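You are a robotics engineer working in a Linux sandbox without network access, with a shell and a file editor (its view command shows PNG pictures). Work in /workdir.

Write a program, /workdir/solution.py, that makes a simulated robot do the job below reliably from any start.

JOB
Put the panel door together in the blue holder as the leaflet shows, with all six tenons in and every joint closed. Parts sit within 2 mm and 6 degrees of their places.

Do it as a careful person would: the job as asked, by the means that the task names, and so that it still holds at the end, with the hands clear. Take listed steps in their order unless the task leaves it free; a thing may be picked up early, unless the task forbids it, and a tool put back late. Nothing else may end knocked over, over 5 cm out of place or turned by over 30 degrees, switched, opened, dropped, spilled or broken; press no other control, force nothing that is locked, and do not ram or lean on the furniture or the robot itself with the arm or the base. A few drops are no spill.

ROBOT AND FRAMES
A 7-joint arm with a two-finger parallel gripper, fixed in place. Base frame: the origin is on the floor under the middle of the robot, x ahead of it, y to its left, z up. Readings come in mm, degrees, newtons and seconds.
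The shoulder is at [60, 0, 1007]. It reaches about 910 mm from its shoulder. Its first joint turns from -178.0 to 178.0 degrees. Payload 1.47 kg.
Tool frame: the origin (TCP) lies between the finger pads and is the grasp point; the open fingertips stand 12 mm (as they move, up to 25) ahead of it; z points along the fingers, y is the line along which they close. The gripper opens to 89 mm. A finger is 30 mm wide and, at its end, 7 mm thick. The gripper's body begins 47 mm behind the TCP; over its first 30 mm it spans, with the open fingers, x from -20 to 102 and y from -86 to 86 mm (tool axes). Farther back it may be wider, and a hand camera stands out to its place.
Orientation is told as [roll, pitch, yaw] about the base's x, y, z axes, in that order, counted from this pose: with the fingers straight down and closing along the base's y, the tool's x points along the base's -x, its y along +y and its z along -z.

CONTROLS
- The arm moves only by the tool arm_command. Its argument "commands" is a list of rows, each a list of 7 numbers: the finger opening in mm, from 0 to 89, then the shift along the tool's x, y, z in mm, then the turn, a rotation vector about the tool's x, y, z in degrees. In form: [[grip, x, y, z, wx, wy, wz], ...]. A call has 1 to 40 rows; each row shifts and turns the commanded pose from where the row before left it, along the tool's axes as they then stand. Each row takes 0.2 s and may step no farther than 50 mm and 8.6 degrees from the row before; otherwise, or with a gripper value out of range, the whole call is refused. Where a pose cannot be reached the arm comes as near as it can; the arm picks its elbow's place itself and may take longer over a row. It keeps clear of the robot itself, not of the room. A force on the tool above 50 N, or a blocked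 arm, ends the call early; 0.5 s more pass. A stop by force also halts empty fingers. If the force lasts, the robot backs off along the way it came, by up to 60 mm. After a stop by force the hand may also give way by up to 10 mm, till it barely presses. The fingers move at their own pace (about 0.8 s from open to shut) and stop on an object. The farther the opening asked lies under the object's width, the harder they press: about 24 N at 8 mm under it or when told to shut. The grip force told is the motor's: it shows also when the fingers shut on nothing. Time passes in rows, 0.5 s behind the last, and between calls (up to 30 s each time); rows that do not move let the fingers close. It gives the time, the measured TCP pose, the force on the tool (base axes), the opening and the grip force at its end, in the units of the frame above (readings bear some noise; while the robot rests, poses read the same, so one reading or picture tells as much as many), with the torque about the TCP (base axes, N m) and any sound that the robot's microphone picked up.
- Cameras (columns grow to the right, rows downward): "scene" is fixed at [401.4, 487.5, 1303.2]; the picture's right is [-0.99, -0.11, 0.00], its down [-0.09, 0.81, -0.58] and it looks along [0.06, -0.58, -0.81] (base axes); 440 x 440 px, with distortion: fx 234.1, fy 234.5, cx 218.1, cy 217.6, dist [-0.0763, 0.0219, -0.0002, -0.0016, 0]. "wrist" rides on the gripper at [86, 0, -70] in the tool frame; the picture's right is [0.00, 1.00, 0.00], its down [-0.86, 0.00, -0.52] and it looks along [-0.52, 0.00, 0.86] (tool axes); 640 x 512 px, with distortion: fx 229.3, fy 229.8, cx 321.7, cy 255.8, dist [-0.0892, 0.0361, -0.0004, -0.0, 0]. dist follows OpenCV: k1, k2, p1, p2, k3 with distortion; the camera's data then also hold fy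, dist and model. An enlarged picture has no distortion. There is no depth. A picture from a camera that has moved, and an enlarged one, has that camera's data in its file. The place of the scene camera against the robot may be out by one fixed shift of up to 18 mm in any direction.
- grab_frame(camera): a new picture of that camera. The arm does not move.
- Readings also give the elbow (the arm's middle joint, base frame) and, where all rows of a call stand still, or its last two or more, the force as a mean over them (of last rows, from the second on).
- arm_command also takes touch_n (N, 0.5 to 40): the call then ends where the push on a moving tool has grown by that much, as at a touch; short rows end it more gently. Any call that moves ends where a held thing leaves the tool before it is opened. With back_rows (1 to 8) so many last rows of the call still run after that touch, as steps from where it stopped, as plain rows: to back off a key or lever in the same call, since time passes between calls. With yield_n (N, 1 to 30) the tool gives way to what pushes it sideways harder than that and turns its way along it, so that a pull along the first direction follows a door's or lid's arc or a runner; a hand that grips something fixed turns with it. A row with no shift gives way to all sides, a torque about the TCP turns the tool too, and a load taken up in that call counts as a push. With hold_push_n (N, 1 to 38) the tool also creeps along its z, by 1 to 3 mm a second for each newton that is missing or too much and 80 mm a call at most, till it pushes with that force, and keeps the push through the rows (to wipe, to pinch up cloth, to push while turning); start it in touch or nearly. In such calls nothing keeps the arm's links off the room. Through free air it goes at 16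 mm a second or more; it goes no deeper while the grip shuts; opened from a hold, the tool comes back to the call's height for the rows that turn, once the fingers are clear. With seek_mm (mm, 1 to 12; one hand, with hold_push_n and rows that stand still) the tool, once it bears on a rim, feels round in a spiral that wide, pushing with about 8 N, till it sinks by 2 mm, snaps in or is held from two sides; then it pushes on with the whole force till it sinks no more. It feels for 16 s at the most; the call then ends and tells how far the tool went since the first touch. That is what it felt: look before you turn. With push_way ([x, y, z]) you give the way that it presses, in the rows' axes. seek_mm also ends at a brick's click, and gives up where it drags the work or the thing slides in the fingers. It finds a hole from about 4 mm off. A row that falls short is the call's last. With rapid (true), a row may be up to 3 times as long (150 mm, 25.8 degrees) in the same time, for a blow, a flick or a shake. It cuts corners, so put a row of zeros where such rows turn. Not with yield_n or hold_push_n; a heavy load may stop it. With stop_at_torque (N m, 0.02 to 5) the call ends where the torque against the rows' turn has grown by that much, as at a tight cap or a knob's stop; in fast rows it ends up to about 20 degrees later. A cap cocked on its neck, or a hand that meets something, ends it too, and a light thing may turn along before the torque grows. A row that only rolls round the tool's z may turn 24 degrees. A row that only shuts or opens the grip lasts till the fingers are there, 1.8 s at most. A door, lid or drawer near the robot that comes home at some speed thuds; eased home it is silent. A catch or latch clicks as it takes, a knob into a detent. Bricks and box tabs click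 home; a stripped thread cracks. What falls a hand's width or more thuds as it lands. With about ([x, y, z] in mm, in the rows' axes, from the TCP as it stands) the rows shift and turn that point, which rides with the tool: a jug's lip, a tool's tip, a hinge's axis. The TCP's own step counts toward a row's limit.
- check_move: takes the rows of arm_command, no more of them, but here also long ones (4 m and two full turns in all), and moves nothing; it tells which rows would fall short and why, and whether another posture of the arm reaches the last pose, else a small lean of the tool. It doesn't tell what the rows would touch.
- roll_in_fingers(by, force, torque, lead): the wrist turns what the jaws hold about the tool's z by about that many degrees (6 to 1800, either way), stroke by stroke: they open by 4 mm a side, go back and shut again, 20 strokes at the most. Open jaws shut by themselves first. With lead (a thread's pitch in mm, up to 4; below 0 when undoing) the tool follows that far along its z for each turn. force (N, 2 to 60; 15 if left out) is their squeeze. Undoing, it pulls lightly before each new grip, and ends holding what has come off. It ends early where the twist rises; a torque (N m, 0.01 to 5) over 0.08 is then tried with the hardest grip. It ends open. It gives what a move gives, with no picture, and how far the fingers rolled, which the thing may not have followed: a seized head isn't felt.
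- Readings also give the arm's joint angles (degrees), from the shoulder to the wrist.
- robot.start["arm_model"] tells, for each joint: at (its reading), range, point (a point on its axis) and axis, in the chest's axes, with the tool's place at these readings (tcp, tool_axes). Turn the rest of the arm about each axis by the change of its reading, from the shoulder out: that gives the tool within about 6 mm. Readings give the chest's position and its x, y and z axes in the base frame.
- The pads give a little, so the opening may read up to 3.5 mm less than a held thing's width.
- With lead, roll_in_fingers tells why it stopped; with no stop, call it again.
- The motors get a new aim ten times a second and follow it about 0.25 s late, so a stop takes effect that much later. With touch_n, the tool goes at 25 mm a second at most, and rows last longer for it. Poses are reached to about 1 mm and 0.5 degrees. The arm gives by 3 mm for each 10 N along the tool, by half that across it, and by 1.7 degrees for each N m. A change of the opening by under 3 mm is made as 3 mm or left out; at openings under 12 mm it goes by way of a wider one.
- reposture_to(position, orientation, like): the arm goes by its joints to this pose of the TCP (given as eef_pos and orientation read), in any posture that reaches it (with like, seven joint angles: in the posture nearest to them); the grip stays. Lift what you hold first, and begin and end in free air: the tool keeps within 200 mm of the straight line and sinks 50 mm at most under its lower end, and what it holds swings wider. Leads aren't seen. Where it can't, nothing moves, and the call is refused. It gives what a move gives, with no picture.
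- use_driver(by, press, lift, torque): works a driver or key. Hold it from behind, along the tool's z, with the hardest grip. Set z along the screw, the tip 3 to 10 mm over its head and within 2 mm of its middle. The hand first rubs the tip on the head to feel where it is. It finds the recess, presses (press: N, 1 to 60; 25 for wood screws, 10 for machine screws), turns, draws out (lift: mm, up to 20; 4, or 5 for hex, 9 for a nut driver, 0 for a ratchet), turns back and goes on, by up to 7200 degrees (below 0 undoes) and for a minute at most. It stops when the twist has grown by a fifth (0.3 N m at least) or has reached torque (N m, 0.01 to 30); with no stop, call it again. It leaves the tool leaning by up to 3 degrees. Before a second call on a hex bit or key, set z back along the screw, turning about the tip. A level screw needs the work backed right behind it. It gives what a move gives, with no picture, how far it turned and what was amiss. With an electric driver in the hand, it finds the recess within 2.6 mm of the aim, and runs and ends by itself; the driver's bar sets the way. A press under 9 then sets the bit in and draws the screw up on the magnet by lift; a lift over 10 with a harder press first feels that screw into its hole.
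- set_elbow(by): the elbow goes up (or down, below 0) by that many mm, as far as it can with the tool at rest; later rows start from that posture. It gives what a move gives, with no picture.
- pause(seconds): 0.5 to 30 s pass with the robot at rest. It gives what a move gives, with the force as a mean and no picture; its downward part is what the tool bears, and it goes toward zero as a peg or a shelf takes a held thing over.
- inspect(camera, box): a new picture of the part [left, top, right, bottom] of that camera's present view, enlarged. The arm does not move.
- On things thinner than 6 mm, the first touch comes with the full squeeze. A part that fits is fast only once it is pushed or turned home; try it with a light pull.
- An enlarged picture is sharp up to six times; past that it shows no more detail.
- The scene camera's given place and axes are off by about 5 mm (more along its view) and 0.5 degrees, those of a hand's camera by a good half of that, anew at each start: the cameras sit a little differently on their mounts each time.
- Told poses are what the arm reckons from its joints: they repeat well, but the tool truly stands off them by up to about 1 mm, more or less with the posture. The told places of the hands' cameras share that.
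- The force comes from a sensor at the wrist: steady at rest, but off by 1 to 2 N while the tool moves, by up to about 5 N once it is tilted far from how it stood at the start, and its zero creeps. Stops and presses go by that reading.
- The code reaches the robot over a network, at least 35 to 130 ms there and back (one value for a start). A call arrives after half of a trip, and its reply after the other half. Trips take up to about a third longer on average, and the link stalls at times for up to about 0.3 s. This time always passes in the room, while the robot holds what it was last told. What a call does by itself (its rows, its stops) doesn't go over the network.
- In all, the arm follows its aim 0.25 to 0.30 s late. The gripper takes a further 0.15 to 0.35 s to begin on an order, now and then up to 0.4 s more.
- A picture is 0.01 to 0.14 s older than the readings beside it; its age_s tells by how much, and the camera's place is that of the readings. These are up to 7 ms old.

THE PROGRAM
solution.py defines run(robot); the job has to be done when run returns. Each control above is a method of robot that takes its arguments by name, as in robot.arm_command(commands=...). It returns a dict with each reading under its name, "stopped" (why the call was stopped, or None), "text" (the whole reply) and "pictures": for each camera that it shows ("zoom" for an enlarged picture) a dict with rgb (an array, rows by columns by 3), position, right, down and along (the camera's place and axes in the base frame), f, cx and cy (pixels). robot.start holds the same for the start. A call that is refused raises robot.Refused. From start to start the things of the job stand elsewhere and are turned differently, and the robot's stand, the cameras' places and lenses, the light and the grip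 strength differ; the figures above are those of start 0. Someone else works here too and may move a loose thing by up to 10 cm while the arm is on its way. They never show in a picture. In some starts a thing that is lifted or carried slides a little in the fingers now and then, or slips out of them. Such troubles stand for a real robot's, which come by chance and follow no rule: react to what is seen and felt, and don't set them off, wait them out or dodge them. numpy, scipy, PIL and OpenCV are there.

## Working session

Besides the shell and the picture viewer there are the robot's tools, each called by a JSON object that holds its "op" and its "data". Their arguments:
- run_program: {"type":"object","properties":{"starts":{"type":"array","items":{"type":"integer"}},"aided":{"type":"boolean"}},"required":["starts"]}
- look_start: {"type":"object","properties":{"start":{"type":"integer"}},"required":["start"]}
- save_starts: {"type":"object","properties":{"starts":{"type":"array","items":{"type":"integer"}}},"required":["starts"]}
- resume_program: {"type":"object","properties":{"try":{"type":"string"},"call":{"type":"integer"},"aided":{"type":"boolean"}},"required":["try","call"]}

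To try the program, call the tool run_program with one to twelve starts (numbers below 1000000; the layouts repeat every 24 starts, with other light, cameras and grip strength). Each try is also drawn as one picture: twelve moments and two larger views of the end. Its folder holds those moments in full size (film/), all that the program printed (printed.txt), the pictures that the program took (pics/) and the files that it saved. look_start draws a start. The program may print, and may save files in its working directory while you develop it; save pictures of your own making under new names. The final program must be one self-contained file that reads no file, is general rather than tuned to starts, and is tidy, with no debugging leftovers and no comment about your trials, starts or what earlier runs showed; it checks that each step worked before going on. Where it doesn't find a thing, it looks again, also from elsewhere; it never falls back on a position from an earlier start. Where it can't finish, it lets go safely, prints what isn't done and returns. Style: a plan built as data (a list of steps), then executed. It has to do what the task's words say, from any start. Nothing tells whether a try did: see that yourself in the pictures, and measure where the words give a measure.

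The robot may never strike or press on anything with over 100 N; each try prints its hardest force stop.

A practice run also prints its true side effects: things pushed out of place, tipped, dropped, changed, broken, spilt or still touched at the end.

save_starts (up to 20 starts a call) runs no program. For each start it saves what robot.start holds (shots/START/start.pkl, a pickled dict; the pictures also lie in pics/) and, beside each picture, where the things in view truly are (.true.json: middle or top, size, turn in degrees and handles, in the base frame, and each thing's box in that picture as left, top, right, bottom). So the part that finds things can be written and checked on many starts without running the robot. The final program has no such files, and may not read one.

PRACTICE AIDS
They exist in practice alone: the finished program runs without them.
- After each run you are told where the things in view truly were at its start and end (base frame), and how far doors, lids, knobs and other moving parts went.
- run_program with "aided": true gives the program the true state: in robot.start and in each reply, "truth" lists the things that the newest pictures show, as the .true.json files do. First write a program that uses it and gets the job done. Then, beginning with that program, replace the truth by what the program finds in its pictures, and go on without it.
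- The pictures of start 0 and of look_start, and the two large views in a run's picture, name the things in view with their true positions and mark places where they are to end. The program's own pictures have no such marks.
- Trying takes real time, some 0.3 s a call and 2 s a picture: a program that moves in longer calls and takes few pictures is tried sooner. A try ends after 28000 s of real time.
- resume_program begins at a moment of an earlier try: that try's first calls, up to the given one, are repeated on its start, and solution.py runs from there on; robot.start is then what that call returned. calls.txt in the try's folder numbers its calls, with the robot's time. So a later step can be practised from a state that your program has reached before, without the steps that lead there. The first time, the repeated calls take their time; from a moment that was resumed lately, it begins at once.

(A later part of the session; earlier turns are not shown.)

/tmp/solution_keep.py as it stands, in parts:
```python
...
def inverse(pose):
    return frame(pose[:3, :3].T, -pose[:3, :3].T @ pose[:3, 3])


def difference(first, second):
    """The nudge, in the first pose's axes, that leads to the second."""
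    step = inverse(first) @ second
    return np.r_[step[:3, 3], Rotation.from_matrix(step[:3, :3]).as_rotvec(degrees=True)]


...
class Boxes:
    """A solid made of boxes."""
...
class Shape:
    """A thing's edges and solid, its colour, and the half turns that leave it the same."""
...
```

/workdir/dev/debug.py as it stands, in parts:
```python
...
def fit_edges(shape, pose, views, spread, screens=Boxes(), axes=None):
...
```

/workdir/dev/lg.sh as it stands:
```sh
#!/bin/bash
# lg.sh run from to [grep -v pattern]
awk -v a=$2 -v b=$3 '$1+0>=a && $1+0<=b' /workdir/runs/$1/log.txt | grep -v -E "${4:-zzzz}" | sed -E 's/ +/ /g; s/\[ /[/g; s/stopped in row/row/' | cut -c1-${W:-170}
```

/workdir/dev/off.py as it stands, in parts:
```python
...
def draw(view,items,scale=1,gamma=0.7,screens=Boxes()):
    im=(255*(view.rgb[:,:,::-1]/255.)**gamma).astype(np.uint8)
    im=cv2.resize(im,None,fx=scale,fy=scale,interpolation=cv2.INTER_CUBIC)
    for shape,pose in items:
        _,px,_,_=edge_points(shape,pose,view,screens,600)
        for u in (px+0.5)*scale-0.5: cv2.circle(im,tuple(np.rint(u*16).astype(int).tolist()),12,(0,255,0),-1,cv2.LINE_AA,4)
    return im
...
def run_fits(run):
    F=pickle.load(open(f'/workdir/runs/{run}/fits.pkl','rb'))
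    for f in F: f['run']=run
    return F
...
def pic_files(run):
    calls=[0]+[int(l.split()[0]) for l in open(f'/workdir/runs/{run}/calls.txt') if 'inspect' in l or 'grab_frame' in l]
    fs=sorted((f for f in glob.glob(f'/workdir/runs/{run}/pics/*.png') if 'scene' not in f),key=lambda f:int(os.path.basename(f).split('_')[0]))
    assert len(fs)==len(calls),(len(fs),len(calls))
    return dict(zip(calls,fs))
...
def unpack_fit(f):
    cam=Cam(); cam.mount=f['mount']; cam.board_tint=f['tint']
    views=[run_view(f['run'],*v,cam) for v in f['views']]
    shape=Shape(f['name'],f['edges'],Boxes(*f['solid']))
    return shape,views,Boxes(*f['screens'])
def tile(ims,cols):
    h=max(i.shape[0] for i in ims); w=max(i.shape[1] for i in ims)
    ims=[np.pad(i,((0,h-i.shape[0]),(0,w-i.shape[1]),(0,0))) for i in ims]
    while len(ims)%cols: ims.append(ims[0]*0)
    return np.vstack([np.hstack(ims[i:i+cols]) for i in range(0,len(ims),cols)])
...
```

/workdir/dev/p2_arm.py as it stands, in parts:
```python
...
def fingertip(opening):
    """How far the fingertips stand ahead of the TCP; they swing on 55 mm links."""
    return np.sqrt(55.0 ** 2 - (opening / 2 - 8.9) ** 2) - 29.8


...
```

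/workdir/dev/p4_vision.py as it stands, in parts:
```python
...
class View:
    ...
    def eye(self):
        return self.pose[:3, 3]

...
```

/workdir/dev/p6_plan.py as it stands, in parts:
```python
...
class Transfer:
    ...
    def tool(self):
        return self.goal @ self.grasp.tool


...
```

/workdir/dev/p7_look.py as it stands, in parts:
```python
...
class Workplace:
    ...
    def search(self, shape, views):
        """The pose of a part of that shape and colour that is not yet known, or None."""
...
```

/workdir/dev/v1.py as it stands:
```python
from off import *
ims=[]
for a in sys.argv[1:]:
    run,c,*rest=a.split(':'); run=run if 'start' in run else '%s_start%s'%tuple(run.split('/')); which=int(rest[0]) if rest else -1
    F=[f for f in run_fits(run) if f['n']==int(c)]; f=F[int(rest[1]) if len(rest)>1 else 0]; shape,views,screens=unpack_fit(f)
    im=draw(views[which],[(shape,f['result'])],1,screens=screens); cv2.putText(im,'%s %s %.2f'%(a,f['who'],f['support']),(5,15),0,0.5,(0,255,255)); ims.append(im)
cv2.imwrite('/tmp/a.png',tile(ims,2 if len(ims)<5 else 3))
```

View /tmp/a.png

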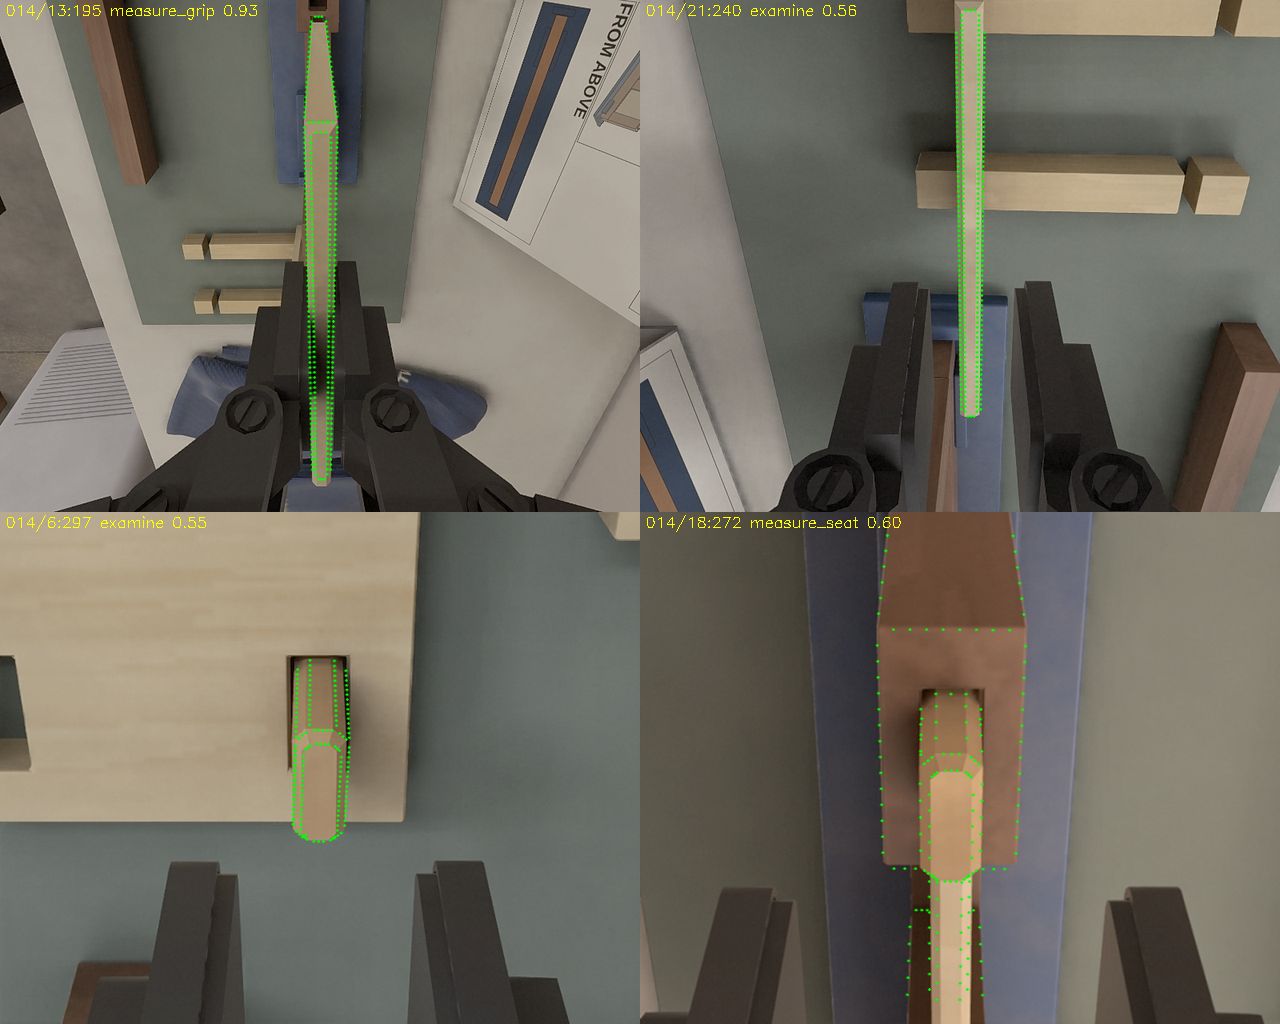

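```bash
cd /workdir/dev; export W=130; ./lg.sh 014_start2 30 62 "votes|stop:"; echo; ./lg.sh 014_start0 108 140 "stop:"; echo; ./lg.sh 014_start20 296 340 "stop:"
```

```text
032 82 fit measure_seat assembly [30, 32] [-1.65 -0.57 -0.38 -0.06 0.01 -0.03] sup 0.62 n 488
039 94 fit examine stile [34, 36, 39] [1.18 -0.46 0.61 -3.29 0.02 0.08] sup 0.99 n 920
039 94 fit examine stile [39] [0.02 -0.01 0.03 -0.02 -0. -0.04] sup 1.00 n 264
043 101 TRUTH door stile [440. -65. 804.] {'yaw': -90.0, 'tilt': 0}
043 101 picked gap 19.9 F [-0.2 0. -1.8] q [-13. -2. 3. 145. 0. 37. 80.]
044 104 TRUTH door stile [555. -19. 809.] {'yaw': -90.0, 'tilt': 0}
045 104 fit measure_grip stile [45] [-0.17 0.73 -0.19 0.3 -0.53 0.08] sup 0.98 n 248
045 104 fit measure_grip stile [45] [-0.05 0.75 -0.37 0.27 -0.78 0.07] sup 0.98 n 249
046 105 TRUTH door stile [556. -20. 798.] {'yaw': -90.0, 'tilt': 0}
046 105 settled [0.07 -0.01 0.24] [0.06 -0.02 0.15]
047 107 lower: above 19.44 off [1.13 -0.3 ] F [-0.1 0.6 0.5]
048 108 TRUTH door stile [556. -19. 802.] {'yaw': -90.0, 'tilt': 0}
049 108 fit measure_grip stile [49] [0.31 -0.1 0.23 0.01 -0.61 -0. ] sup 0.97 n 249
049 108 fit measure_grip stile [49] [0.33 -0.11 0.18 0.04 -0.76 0. ] sup 0.97 n 248
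051 110 settled [0.07 0.15 -0.18] [-0.13 0.07 -0.05]
052 112 TRUTH door stile [556. -20. 779.] {'yaw': -90.0, 'tilt': 0}
052 112 lower: above 1.12 off [-0.29 -0.06] F [-0.7 0. 0. ]
055 116 fit release stile [55] [-0.12 -0.14 1.24 -0.09 -0.1 -0.03] sup 0.96 n 270
055 116 FIT tenon@[370.8 315.2 766.5] yaw-90 tilt0.0 -> [0. 0. 39.5] w8 lean 0/0 cost 0.7 [0. 0. 13.]
057 123 fit measure_seat assembly [57] [-1.43 -0.55 0.33 0. -0. -0.05] sup 0.81 n 261
062 133 fit examine tenon [59, 62] [0.58 1. 1.47 0.14 1.77 -0.07] sup 0.89 n 329
062 133 fit examine tenon [62] [-0.01 0.03 0.03 -0.04 -0.01 -0.04] sup 0.84 n 167

109 219 fit release tenon [109] [0.24 -0.38 0.73 0.29 0.32 0.71] sup 1.00 n 105
109 219 FIT end rail@[745.3 455.9 811.9] yaw-11 tilt180.0 -> [-150. 0. 102.5] w40 lean 45/45 cost 4.9 [0. 2.59 -52.05]
111 224 fit measure_seat assembly [111] [0.49 -0.33 0.05 0.05 0.01 0.04] sup 0.83 n 251
116 232 fit examine end rail [113, 116] [0.37 -0.71 1.35 0.21 0. -0.08] sup 0.94 n 321
116 232 fit examine end rail [116] [-0.03 -0.04 -0.07 -0. -0.02 -0. ] sup 0.94 n 156
120 240 TRUTH end rail [746. 456. 847.] {'yaw': -11.0, 'tilt': 0}
120 240 picked gap 40.0 F [-0.5 -0.1 -0.4] q [10. 68. 40. 45. 2. 47. -62.]
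121 244 TRUTH end rail [704. 230. 894.] {'yaw': -90.0, 'tilt': 0}
122 244 fit measure_grip end rail [122] [-1.21 0.61 -0.26 -0.43 0.22 0.09] sup 0.70 n 208
122 244 fit measure_grip end rail [122] [-0.04 1.05 -2.08 -0.43 -3.62 -0.02] sup 0.81 n 203
123 246 TRUTH end rail [709. 231. 883.] {'yaw': -90.0, 'tilt': 4}
123 246 settled [0.18 -0.18 0.71] [0.06 -0.07 -0.03]
124 248 TRUTH end rail [709. 231. 879.] {'yaw': -90.0, 'tilt': 3}
124 248 lower: above 17.79 off [0.62 -0.13] F [-0.3 0.3 1. ]
125 248 TRUTH end rail [708. 230. 886.] {'yaw': -90.0, 'tilt': 3}
126 248 fit measure_grip end rail [126] [0.28 -0.11 0.07 -0.08 -0.72 -0.07] sup 0.69 n 202
126 248 fit measure_grip end rail [126] [0.34 -0.1 -0.88 -0.25 -4.65 -0.21] sup 0.68 n 227
127 250 settled [0.2 0.04 -0.38] [-0.02 -0.09 -0.11]
128 252 lower: above 17.62 off [0.51 -0.05] F [-0.6 0.4 1.2]
130 253 fit measure_grip end rail [130] [0.69 -0.16 -0.22 0.12 0.59 -0.22] sup 0.80 n 203
130 253 fit measure_grip end rail [130] [0.73 -0.15 -0.15 0.05 1.09 -0.29] sup 0.79 n 204
131 254 TRUTH end rail [707. 230. 881.] {'yaw': -90.0, 'tilt': 2}
134 257 settled [0.21 0.36 -0.63] [-0.03 0.01 0.14]
135 259 lower: above 18.34 off [0.12 -1.16] F [-0.6 0.2 0.8]
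137 260 fit measure_grip end rail [137] [0.02 0.02 0.17 -0.11 -0.05 -0.04] sup 0.73 n 203
137 260 fit measure_grip end rail [137] [-0.05 0.11 0.99 -0.14 3.23 -0.2 ] sup 0.80 n 211
138 261 TRUTH end rail [703. 232. 882.] {'yaw': -90.0, 'tilt': 2}
138 261 settled [0.24 -0.21 -0.51] [-0.08 0.14 0.2 ]
139 263 lower: above 17.61 off [1.08 1.38] F [-0.4 0.2 0.8]
140 264 TRUTH end rail [701. 233. 886.] {'yaw': -90.0, 'tilt': 3}

297 552 fit release tenon [297] [-0.17 -0.53 0.17 -0.02 0.13 -0.2 ] sup 0.97 n 100
297 552 FIT stile@[435.5 22.2 767.7] yaw90 tilt178.4 -> [0. 0. 185.] w20 lean 2/0 cost 1.1 [0. 0. -10.]
301 562 fit measure_seat assembly [299, 301] [1.18 1.07 0.12 0.01 0.05 -0.14] sup 0.64 n 359
308 574 fit examine stile [303, 305, 308] [-0.53 0. -0.52 2.73 0.08 -0.12] sup 0.90 n 388
308 574 fit examine stile [308] [0. -0.07 0.01 -0.07 0. 0.02] sup 1.00 n 126
312 581 TRUTH door stile [436. 30. 804.] {'yaw': -90.0, 'tilt': 179}
312 581 picked gap 20.0 F [-0.6 0.1 -1.9] q [-2. -3. 6. 146. 1. 38. -87.]
313 584 TRUTH door stile [607. 38. 976.] {'yaw': -90.0, 'tilt': 180}
314 584 fit measure_grip stile [314] [-0.02 1.01 -0.66 0.35 0.26 0.04] sup 0.99 n 105
314 584 fit measure_grip stile [314] [-0.02 1.06 -0.91 0.28 0.06 0.01] sup 1.00 n 105
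315 585 TRUTH door stile [606. 38. 964.] {'yaw': -90.0, 'tilt': 179}
318 588 settled [-0.15 0.29 -0.37] [0.06 -0.05 0.15]
319 590 lower: above 17.54 off [1.38 -0.06] F [-0.6 0.1 -0.1]
320 591 TRUTH door stile [606. 38. 969.] {'yaw': -90.0, 'tilt': 180}
321 591 fit measure_grip stile [321] [-0.01 -0.12 -0.39 -0.04 0.16 0.03] sup 1.00 n 103
321 591 fit measure_grip stile [321] [0.01 -0.12 -0.49 -0.03 0.09 0.03] sup 1.00 n 103
325 595 settled [0.22 -0.25 0.01] [-0.17 -0.09 0.18]
326 597 lower: above 17.61 off [0.58 -0.37] F [-0.6 0.2 0.4]
328 598 fit measure_grip stile [328] [-0.01 0.1 -0.35 0.04 0.09 0.01] sup 1.00 n 105
328 598 fit measure_grip stile [328] [-0.02 0.11 -0.44 0.03 0.02 0.01] sup 0.99 n 105
332 602 settled [-0.37 -0.47 -0.04] [-0.04 0.2 0.19]
333 604 TRUTH door stile [607. 36. 962.] {'yaw': -90.0, 'tilt': 179}
333 604 lower: above 18.07 off [0.68 -1.6 ] F [-1.1 0.3 -0.4]
335 604 fit measure_grip stile [335] [-0.01 0.21 -0.37 0.07 0.06 -0.02] sup 0.99 n 102
335 604 fit measure_grip stile [335] [-0.03 0.23 -0.5 0.06 -0.05 -0.04] sup 0.99 n 102
339 609 settled [0.55 -0.69 -0.26] [0.13 -0.04 -0.33]
340 610 lower: above 18.34 off [1.44 0.87] F [-0.5 0.1 0.1]
```

```bash
cd /workdir/dev; python v1.py 014/0:122:-1:0 014/0:122:-1:1 014/2:160 014/8:93; ./lg.sh 014_start2 96 173 "stop:|settled" | awk '!(/measure_grip/ && seen[$1]++)' | head -42
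```

```text
099 215 fit examine tenon [96, 99] [1.21 0.95 1.38 0.12 0.45 -0.09] sup 0.86 n 326
099 215 fit examine tenon [99] [-0.09 -0.03 -0.02 -0.04 -0.16 -0.11] sup 0.85 n 162
103 222 TRUTH loose tenon [371. 265. 802.] {'yaw': -90.0, 'tilt': 3}
103 222 picked gap 7.9 F [0.2 -0.2 -0.2] q [-10. 2. 50. 140. -3. 39. -47.]
104 225 TRUTH loose tenon [556. 129. 831.] {'yaw': -90.0, 'tilt': 2}
105 225 fit measure_grip tenon [105] [-0.01 0.63 -0.41 0.3 -0.04 0.05] sup 0.46 n 186
106 226 TRUTH loose tenon [556. 130. 820.] {'yaw': -90.0, 'tilt': 2}
107 229 TRUTH loose tenon [556. 130. 799.] {'yaw': -90.0, 'tilt': 2}
107 229 lower: above 0.85 off [-0.64 0.28] F [-0.6 -0.2 1.3]
110 232 fit release tenon [110] [-0.27 -0.16 0.44 0.12 0.16 -0.21] sup 0.98 n 99
110 232 FIT tenon@[425.8 265.2 766.5] yaw-90 tilt0.0 -> [150. 0. 39.5] w8 lean 0/0 cost 0.7 [0. 0. 13.]
112 239 fit measure_seat assembly [112] [-1.87 -0.33 0.68 0.03 0.01 0.01] sup 0.81 n 260
117 249 fit examine tenon [114, 117] [0.91 1.02 1.72 0.14 0.55 -0.11] sup 0.85 n 333
117 249 fit examine tenon [117] [-0.01 0.05 0.02 -0.04 0.01 -0.01] sup 0.86 n 165
121 256 TRUTH loose tenon [426. 265. 802.] {'yaw': -90.0, 'tilt': 2}
121 256 picked gap 7.9 F [0. -0.2 -0.2] q [-8. 12. 45. 130. -13. 42. -44.]
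122 263 TRUTH loose tenon [555. -170. 829.] {'yaw': 90.0, 'tilt': 2}
123 263 fit measure_grip tenon [123] [-0.43 -0.16 -0.38 0.55 -0.63 0.08] sup 0.44 n 213
124 264 TRUTH loose tenon [556. -168. 817.] {'yaw': 90.0, 'tilt': 3}
125 267 TRUTH loose tenon [555. -169. 799.] {'yaw': 90.0, 'tilt': 3}
125 267 lower: above 3.39 off [-0.45 -1.27] F [-0.3 -0.8 0.9]
126 268 TRUTH loose tenon [555. -168. 822.] {'yaw': 90.0, 'tilt': 3}
127 268 fit measure_grip tenon [127] [0.12 0.06 0.01 0.07 0.03 -0.03] sup 0.67 n 221
130 274 lower: above 2.99 off [-0.69 -1.4 ] F [0.2 -0.8 1. ]
132 275 fit measure_grip tenon [132] [-0.15 0.11 -0.37 -0.15 0.97 0.02] sup 0.69 n 220
134 279 lower: above 3.58 off [-0.38 -1.81] F [-0.1 0.1 0.8]
136 280 fit measure_grip tenon [136] [-0.1 -0.11 -0.12 -0.06 0.24 0.05] sup 0.63 n 221
139 284 lower: above 21.31 off [-0.65 1.23] F [-0.1 -0.4 1.3]
141 285 fit measure_grip tenon [141] [-0.45 -0.13 -0.23 0.1 -0.28 0.02] sup 0.65 n 223
146 291 lower: above 21.34 off [1.04 0.5 ] F [0.3 -0.3 0.2]
148 291 fit measure_grip tenon [148] [-0.23 0.25 -0.18 -0.05 -0.06 0.04] sup 0.55 n 220
152 297 lower: above 3.50 off [-1.06 -1.04] F [1.3 -2.6 1.4]
153 300 TRUTH door stile [555. -20. 791.] {'yaw': -90.0, 'tilt': 4}
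153 300 TRUTH loose tenon [554. -19. 810.] {'yaw': 90.0, 'tilt': 4}
154 300 fit measure_grip tenon [154] [-0.85 0.23 -0.37 -0.12 -0.24 0.04] sup 0.50 n 214
155 302 TRUTH door stile [555. -27. 791.] {'yaw': -90.0, 'tilt': 4}
155 302 TRUTH loose tenon [554. -25. 811.] {'yaw': 90.0, 'tilt': 4}
155 302 TRUTH loose tenon [554. 125. 800.] {'yaw': -90.0, 'tilt': 4}
155 302 TRUTH loose tenon [556. -175. 822.] {'yaw': 90.0, 'tilt': 1}
156 303 TRUTH door stile [556. -26. 795.] {'yaw': -89.0, 'tilt': 2}
156 303 TRUTH loose tenon [555. -25. 815.] {'yaw': 91.0, 'tilt': 2}
156 303 TRUTH loose tenon [553. 125. 813.] {'yaw': -90.0, 'tilt': 2}Traceback (most recent call last):
  File "/workdir/dev/v1.py", line 5, in <module>
    F=[f for f in run_fits(run) if f['n']==int(c)]; f=F[int(rest[1]) if len(rest)>1 else 0]; shape,views,screens=unpack_fit(f)
                                                      ~^^^^^^^^^^^^^^^^^^^^^^^^^^^^^^^^^^^^
IndexError: list index out of range
```

```bash
cd /workdir/dev; export W=130; ./lg.sh 014_start3 440 470 "TRUTH.*(rail|panel|tenon)"; ./lg.sh 014_start3 326 352 "stop:|settled"| awk '!(/measure_grip/ && seen[$1]++)'; python v1.py 014/0:122:-1:0 014/0:122:-1:1 014/2:105 014/2:112
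```

```text
440 808 STOCK [605.12 30.62 758.64] True ['stile@[543.1 45.9 768.7] yaw90 tilt180.0'] 13
440 808 FIT stile@[543.1 45.9 768.7] yaw90 tilt180.0 -> [0. 0. 185.] w20 lean 0/0 cost 3.9 [25. 0. -10.]
444 827 fit measure_seat assembly [442, 444] [-0.7 1.06 0.2 -0.08 -0.07 -0.27] sup 0.66 n 344
446 835 set_elbow {'by': 40.833979691985405} [-75.3, 15.4, 64.2, 112.5, -15.9, 61.5, -93.8]
452 844 fit examine stile [447, 449, 452] [-1.99 -0.27 -0.22 -0. 0.03 0.12] sup 1.00 n 413
452 844 fit examine stile [452] [0. 0.1 0.13 0.13 -0.01 -0.06] sup 1.00 n 128
456 851 TRUTH door stile [542. 46. 805.] {'yaw': -90.0, 'tilt': 180}
456 851 picked gap 19.9 F [0. -0.3 -1.3] q [-46. 26. 56. 122. -30. 47. -60.]
457 859 TRUTH door stile [606. 29. 975.] {'yaw': 90.0, 'tilt': 180}
458 859 fit measure_grip stile [458] [-0.01 -0.34 -0.5 -0.12 0.35 -0.16] sup 0.96 n 124
458 859 fit measure_grip stile [458] [-0.1 -0.35 -0.61 -0.09 0.28 -0.16] sup 0.95 n 124
459 860 TRUTH door stile [606. 28. 965.] {'yaw': 90.0, 'tilt': 180}
461 862 settled [0.29 0.13 0.04] [-0.15 -0.22 -0.15]
462 865 TRUTH door stile [607. 29. 944.] {'yaw': 90.0, 'tilt': 180}
462 865 stop: row 10: touch [-0.1 -0.4 0.2] gap 19.9
462 865 lower: above 0.51 off [1.44 0.3 ] F [-0.1 -0.4 0.2]
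465 868 fit release stile [465] [-0. 0.21 -0.64 0.18 0.05 -0.14] sup 0.99 n 118
466 873 END real 1478 cpu 170
329 635 fit measure_seat assembly [327, 329] [2.5 0.46 0.14 0.05 0. -0.29] sup 0.63 n 359
336 647 fit examine stile [331, 333, 336] [1.08 -0.65 -1.42 2.17 -0.03 0.11] sup 0.84 n 399
336 647 fit examine stile [336] [0. 0.13 -0.01 0.14 -0. -0.04] sup 1.00 n 126
340 655 TRUTH door stile [433. 30. 804.] {'yaw': -90.0, 'tilt': 175}
340 655 picked gap 19.9 F [0.2 -0.2 -1.5] q [-10. -1. 13. 142. 0. 43. -88.]
341 658 TRUTH door stile [606. 40. 975.] {'yaw': -90.0, 'tilt': 179}
342 658 fit measure_grip stile [342] [-0.02 -0.14 -0.73 -0.06 0.46 -0.03] sup 0.96 n 120
343 660 TRUTH door stile [605. 41. 965.] {'yaw': -90.0, 'tilt': 179}
344 661 TRUTH door stile [607. 41. 962.] {'yaw': -90.0, 'tilt': 179}
344 661 lower: above 17.69 off [0.84 -0.14] F [0.2 0.2 0.7]
345 662 TRUTH door stile [606. 41. 969.] {'yaw': -90.0, 'tilt': 179}
346 662 fit measure_grip stile [346] [-0.02 -0.25 -0.54 -0.09 0.21 -0.06] sup 0.98 n 120
350 667 lower: above 18.33 off [0.62 -0.53] F [0.1 0.3 1. ]
352 668 fit measure_grip stile [352] [-0.01 0.21 -0.31 0.07 0.34 0.08] sup 0.94 n 123
```

View /tmp/a.png

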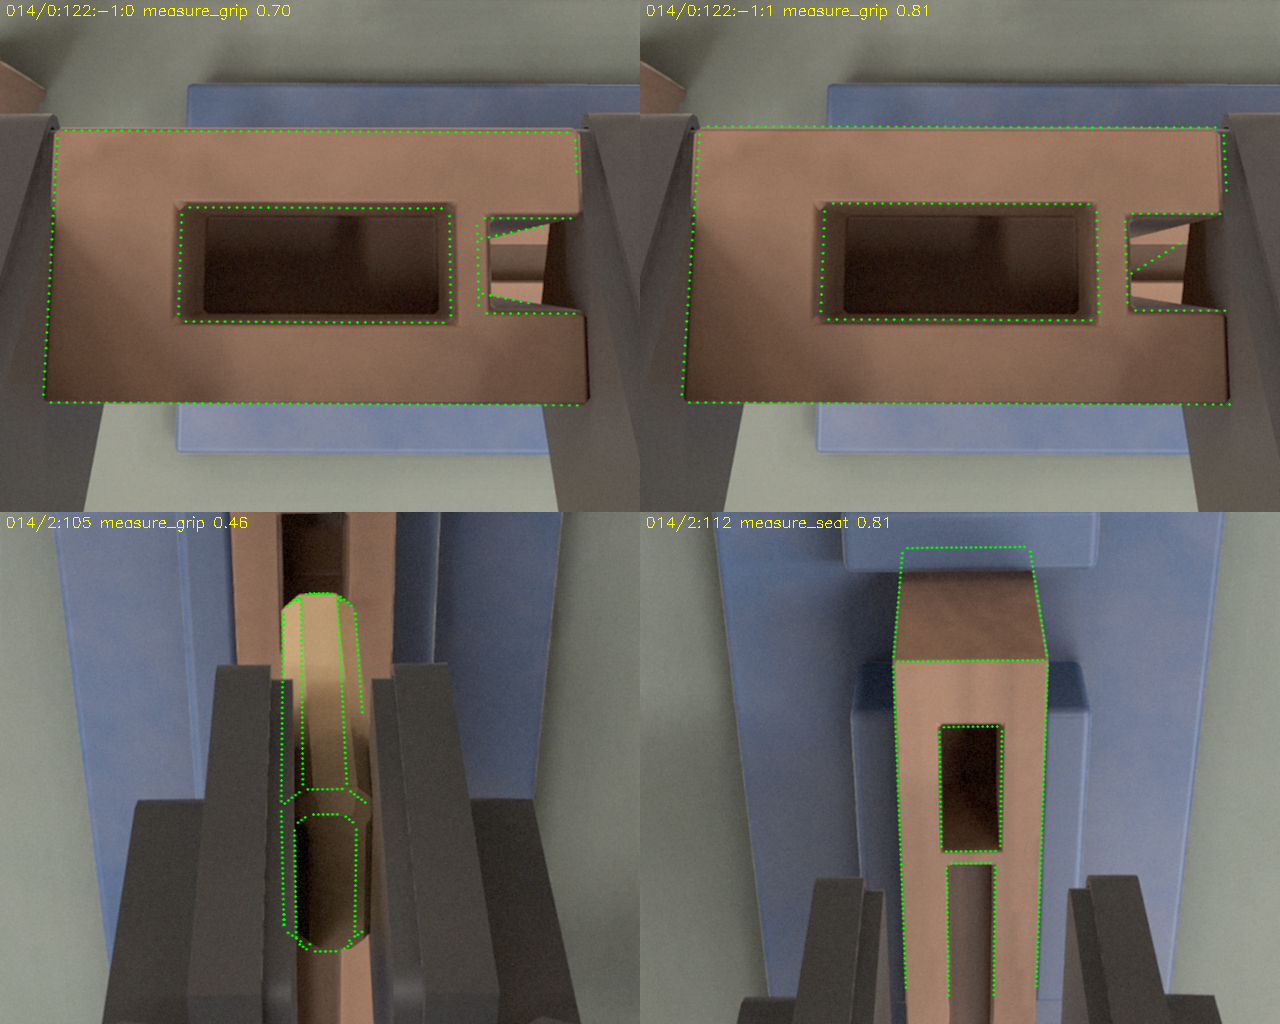

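```bash
cd /workdir/dev; cat > v4.py <<'EOF'
from off import *
import re
for d in sys.argv[1:]:
    F=run_fits(d); L=open(f'/workdir/runs/{d}/log.txt').read().split('\n')
    pads=[f for f in F if f['name']=='open fingers']; ys=[]; sl=[]
    for i,l in enumerate(L):
        if 'picked' in l:
            nx=[x for x in L[i+1:i+6] if 'measure_grip' in x]; tr=[x for x in L[i+1:i+6] if 'TRUTH' in x]
            if not nx or not tr: continue
            f=[f for f in F if f['n']==int(nx[0][:3])][0]; a=f['axes']
            ys.append(difference(a,f['result']@inverse(f['pose'])@a)[1])
            c=np.array(re.search(r'\[(.*?)\]',tr[0])[1].split(),float); e=c-f['pose'][:3,3]
            if np.abs(e).max()>2.2: sl.append('%s %s%s'%(nx[0][:3],f['name'][:3],e.round(0).astype(int)))
    print(d[9:],'pads %.2f %.2f'%(pads[0]['support'],pads[1]['support']),'mount',difference(np.eye(4),F[-1]['mount']),'y %.2f+-%.2f'%(np.median(ys),np.std(ys)),' '.join(sl))
EOF
python v4.py $(cd ../runs; ls -dv 014_*)
```

```text
0 pads 1.00 1.00 mount [-5.27  1.99  7.5  -0.05 -0.11  0.11] y -0.10+-0.39 239 end[  2   1 -32]
1 pads 1.00 1.00 mount [-4.33 -0.36 -0.41 -0.23  0.28 -0.15] y 0.03+-0.38 
2 pads 0.98 0.98 mount [ 2.55 -1.38 -7.59 -0.29 -0.04  0.39] y 0.27+-0.41 
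3 pads 0.99 0.99 mount [-6.1  -1.97  3.04 -0.05 -0.07 -0.09] y -0.07+-0.26 342 sti[ 0 13  0]
5 pads 0.96 0.97 mount [-4.82  1.75  4.91  0.24  0.12 -0.24] y -0.08+-0.33 121 mid[ 0 -3 -1] 138 end[ 0  1 -4] 156 end[-1  0 -6] 198 mid[-1  3  1]
6 pads 1.00 1.00 mount [-1.2  -1.39 -3.67  0.16  0.29  0.23] y 0.58+-0.51 045 sti[ 1  3 -1] 098 ten[ 1 -1 -3] 173 end[ 1  2 -5] 192 end[ 0  1 -5] 277 ten[ 1  2 -3]
7 pads 0.98 0.99 mount [-3.1  -1.72  3.22  0.07  0.18 -0.47] y -0.04+-0.16 
8 pads 1.00 1.00 mount [ 1.13  1.22 -0.76  0.09 -0.18 -0.  ] y -0.61+-0.26 237 pan[-1  3  0]
13 pads 0.91 0.91 mount [-0.19 -0.29 -1.66 -0.06 -0.16  0.12] y -0.16+-0.33 256 end[ -1   2 -15]
18 pads 0.98 0.98 mount [ 0.79 -0.56  1.38  0.01  0.07 -0.01] y 0.11+-0.28 
20 pads 0.97 0.97 mount [-3.43  2.17  0.32  0.1   0.07  0.08] y 0.86+-0.23 168 end[ 0  2 -1] 314 sti[0 8 1]
21 pads 1.00 1.00 mount [-4.11  0.98 -2.49 -0.46 -0.03 -0.  ] y 0.19+-0.23 205 end[0 2 0]
```

```bash
cd /workdir/dev; cat > v5.py <<'EOF'
from off import *
def fingers(op):
    d=op/2-44.4; dz=fingertip(op)-fingertip(88.8)
    E=np.array([((14.55, 51.87, -6.3), (14.55, 51.87, 5.7)), ((14.39, 47.3, 9.7), (14.39, 50.7, 9.7)),((14.55,47.0,-6),(14.55,47.0,5.7))])+(0,d,dz)
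    return Shape('f',np.r_[E,E*(1,-1,1)],[])
for d in sys.argv[1:]:
    F=run_fits(d); out=[]; seen=set()
    for f in F:
        if f['who'] in('examine','measure_grip') and f['n'] not in seen and len(out)<10:
            seen.add(f['n']); shape,views,sc=unpack_fit(f); v=views[-1]; v.hand=Boxes(); op=f['views'][-1][2]-1
            r=fit_edges(fingers(op),v.tool,[v],[.01,1,1,.01,.01,.01])
            out.append('%s%d %s %.2f'%(f['who'][0],op,difference(v.tool,r.pose)[1:3],r.support))
    print(d[9:],' | '.join(out))
EOF
python v5.py 014_start20 014_start8 014_start6 014_start7; python v1.py 014/20:45 014/20:28:-1:0 2>&1 | tail -1; grep -n "calibrate" ../runs/014_start20/log.txt | cut -c1-150
```

```text
20 e30 [ 1.18 -1.54] 0.55 | m20 [1.1  0.56] 0.68 | m20 [0.85 0.68] 0.54 | m20 [0.83 0.34] 0.61 | m20 [1.35 1.01] 0.71 | e18 [0.85 0.91] 0.51 | m8 [1.67 0.82] 0.48 | m8 [1.69 0.88] 0.42 | e19 [0.88 0.69] 0.55 | m8 [ 1.92 -1.53] 0.53
8 e30 [-0.38  0.23] 0.62 | m19 [-1.09 -0.34] 0.57 | m19 [-1.04  0.03] 0.57 | e18 [-0.88 -0.37] 0.50 | m8 [1.15 0.6 ] 0.58 | e18 [-0.8  -0.28] 0.54 | m8 [ 0.03 -0.02] 0.38 | m8 [ 0.38 -0.15] 0.37 | m8 [ 0.18 -0.38] 0.48 | m8 [ 0.1 -0.3] 0.41
6 e31 [ 0.02 -1.25] 0.58 | m20 [ 0.13 -0.76] 0.61 | m20 [ 1.57 -0.72] 0.57 | m20 [ 1.06 -1.09] 0.57 | m20 [ 1.05 -1.04] 0.57 | e18 [ 0.02 -1.61] 0.54 | m8 [-0.51 -0.79] 0.55 | e19 [ 0.29 -0.73] 0.53 | m8 [ 0.7 -1.6] 0.55 | m8 [ 0.93 -1.2 ] 0.57
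7 e30 [-0.48 -0.77] 0.57 | m20 [ 0.35 -0.69] 0.57 | e18 [-0.7  -0.34] 0.47 | m8 [-1.02  1.29] 0.49 | e19 [-0.41 -0.97] 0.62 | m8 [-1.   -0.38] 0.58 | e19 [-0.66 -0.58] 0.59 | m8 [-1.01 -1.2 ] 0.58 | e31 [-2.76 -0.01] 0.50 | m20 [-0.66 -0.5 ] 0.58
IndexError: list index out of range
1:015    21   fit calibrate assembly [11, 13, 15] [ 0.88 -2.08  0.54  0.04 -0.04  0.01] sup 0.86 n 1652
2:016    21   fit calibrate open fingers [16] [ 1.4  -1.25 -0.87  0.    0.   -0.  ] sup 0.97 n 104
3:016    21   fit calibrate assembly [11, 13, 15] [ 0.99 -0.4  -1.31  0.02 -0.01 -0.1 ] sup 0.86 n 1627
4:016    21   fit calibrate open fingers [16] [-0.02 -0.05 -0.04  0.    0.   -0.  ] sup 0.97 n 104
5:016    21   fit calibrate assembly [11, 13, 15] [ 0.05  0.   -0.05  0.02 -0.01 -0.02] sup 0.86 n 1624
```

```bash
cd /workdir/dev; cat > v6.py <<'EOF'
from off import *
ims=[]
for d in ('014_start20','014_start8'):
    F=run_fits(d); f=[f for f in F if f['name']=='open fingers'][1]; shape,views,sc=unpack_fit(f); views[0].hand=Boxes()
    ims.append(draw(views[0],[(shape,f['result'])],1,0.45))
    f=[f for f in F if f['who']=='measure_grip'][0]; shape,views,sc=unpack_fit(f)
    ims.append(draw(views[0],[(shape,f['pose'])],1,0.45))
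cv2.imwrite('/tmp/a.png',tile(ims,2))
EOF
python v6.py
```

```text
(no output)
```

View /tmp/a.png

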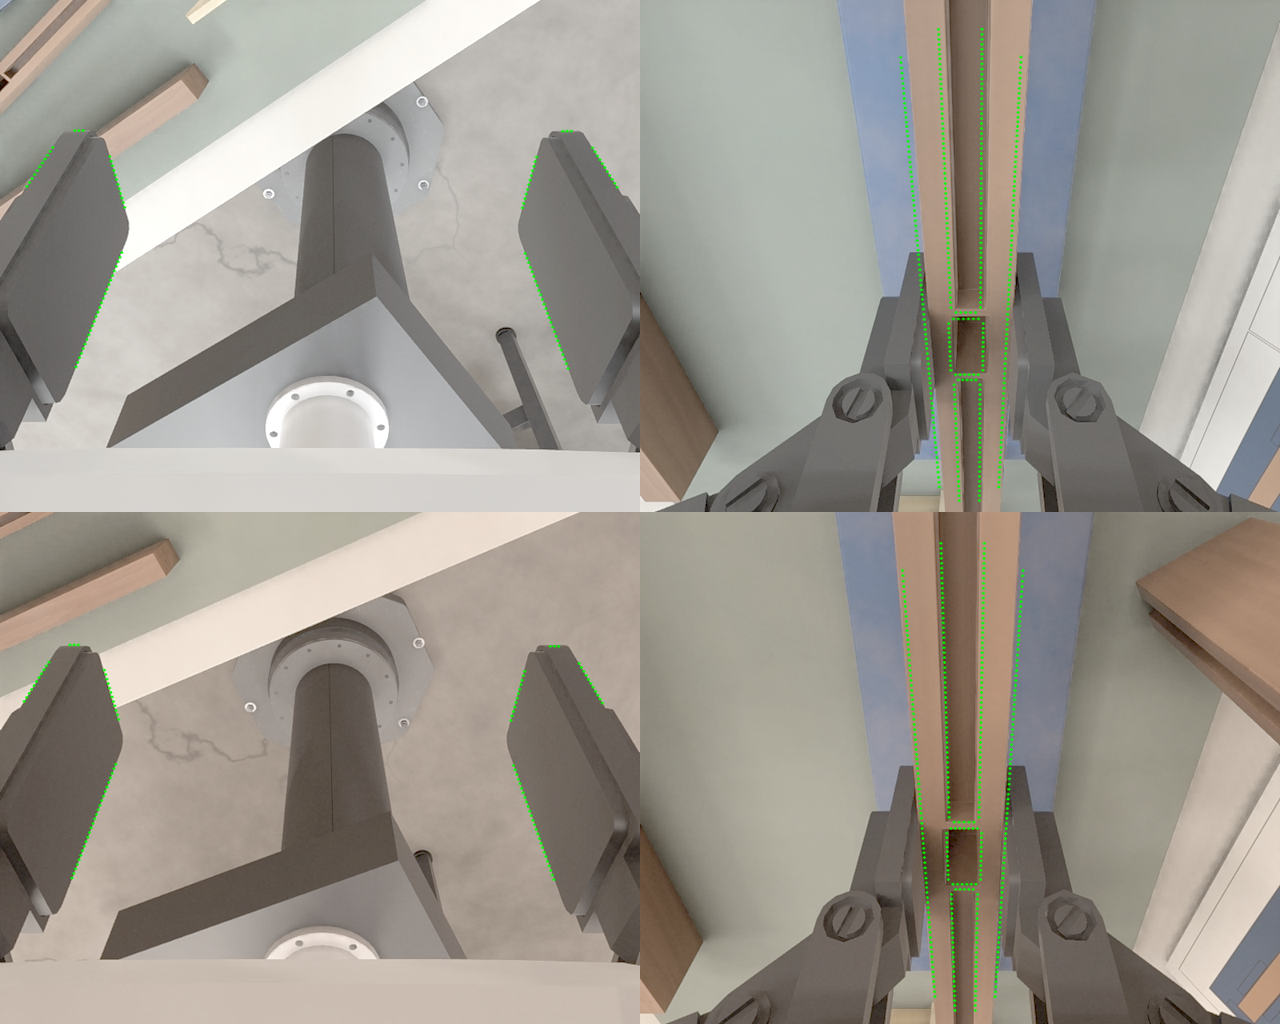

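```bash
cd /workdir/dev; cat hand_overlay.py | head -30; cat > v6.py <<'EOF'
from off import *
d='014_start3'; F=run_fits(d); P=pic_files(d)
f=[f for f in F if f['n']==452][0]; shape,views,sc=unpack_fit(f)
print(views[-1].tool.round(2), f['views'][-1][2], f['pose'][:3,3], f['result'][:3,3])
print(sorted(glob.glob(f'/workdir/runs/{d}/film/*')))
cv2.imwrite('/tmp/a.png',tile([cv2.imread(P[452]),cv2.imread(P[450])],2))
EOF
python v6.py
```

```text
import cv2,pickle,numpy as np
exec(open('dev/base0.py').read())
o=pickle.load(open('runs/008_start12/grip.pkl','rb'))
def hand(g):
    h=g/2; s=(h-8.93)/55; tip=55*np.sqrt(1-s*s)-29.8
    B=[(-20,20,-50,50,-77,-47),(-38,38,-52,52,-150,-77),(72,106,-15,15,-100,-66),(30,85,-7,7,-135,-85),(-68,-30,-17,17,-128,-88)]
    for k in (1,-1):
        for x,a,b,z0,z1 in ((15,h,h+7,tip-12,tip),(15,h,h+12,tip-40,tip-12),(16,h-3,h+25,tip-62,tip-40),(16,30,max(h+42,62),-80,tip-62)):
            B.append((-x,x,min(k*a,k*b),max(k*a,k*b),z0,z1))
    return B
rows=[]
import sys
off=np.array([float(v) for v in sys.argv[1:4]])
for y in (90,180):
    r=[]
    for w in (89,6):
        pic,p,ori=o[w,y]; R=ori2R(ori)
        im=cv2.resize((255*(pic['rgb'][:,:,::-1]/255.)**0.6).astype(np.uint8),None,fx=2,fy=2,interpolation=cv2.INTER_CUBIC)
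        for b in hand(w):
            C=np.array([[b[i],b[2+j],b[4+k]] for i in (0,1) for j in (0,1) for k in (0,1)])
            U=proj(pic,C@R.T+p+off)*2+0.5
            for i in range(8):
                for d in (1,2,4):
                    if not i&d: cv2.line(im,tuple(map(int,U[i])),tuple(map(int,U[i|d])),(0,0,255),1)
        r.append(im[150:800,200:880])
    rows.append(np.hstack(r))
cv2.imwrite('pics/a.png',np.vstack(rows))
[[  0.01   1.     0.   543.1 ]
 [  1.    -0.01  -0.    71.4 ]
 [ -0.     0.    -1.   845.7 ]
 [  0.     0.     0.     1.  ]] 32.1 [543.13  45.88 768.69] [542.84  43.89 768.91]
['/workdir/runs/014_start3/film/00_0s.png', '/workdir/runs/014_start3/film/01_22s.png', '/workdir/runs/014_start3/film/02_86s.png', '/workdir/runs/014_start3/film/03_109s.png', '/workdir/runs/014_start3/film/04_141s.png', '/workdir/runs/014_start3/film/05_194s.png', '/workdir/runs/014_start3/film/06_262s.png', '/workdir/runs/014_start3/film/07_339s.png', '/workdir/runs/014_start3/film/08_429s.png', '/workdir/runs/014_start3/film/09_535s.png', '/workdir/runs/014_start3/film/10_708s.png', '/workdir/runs/014_start3/film/11_873s.png']
```

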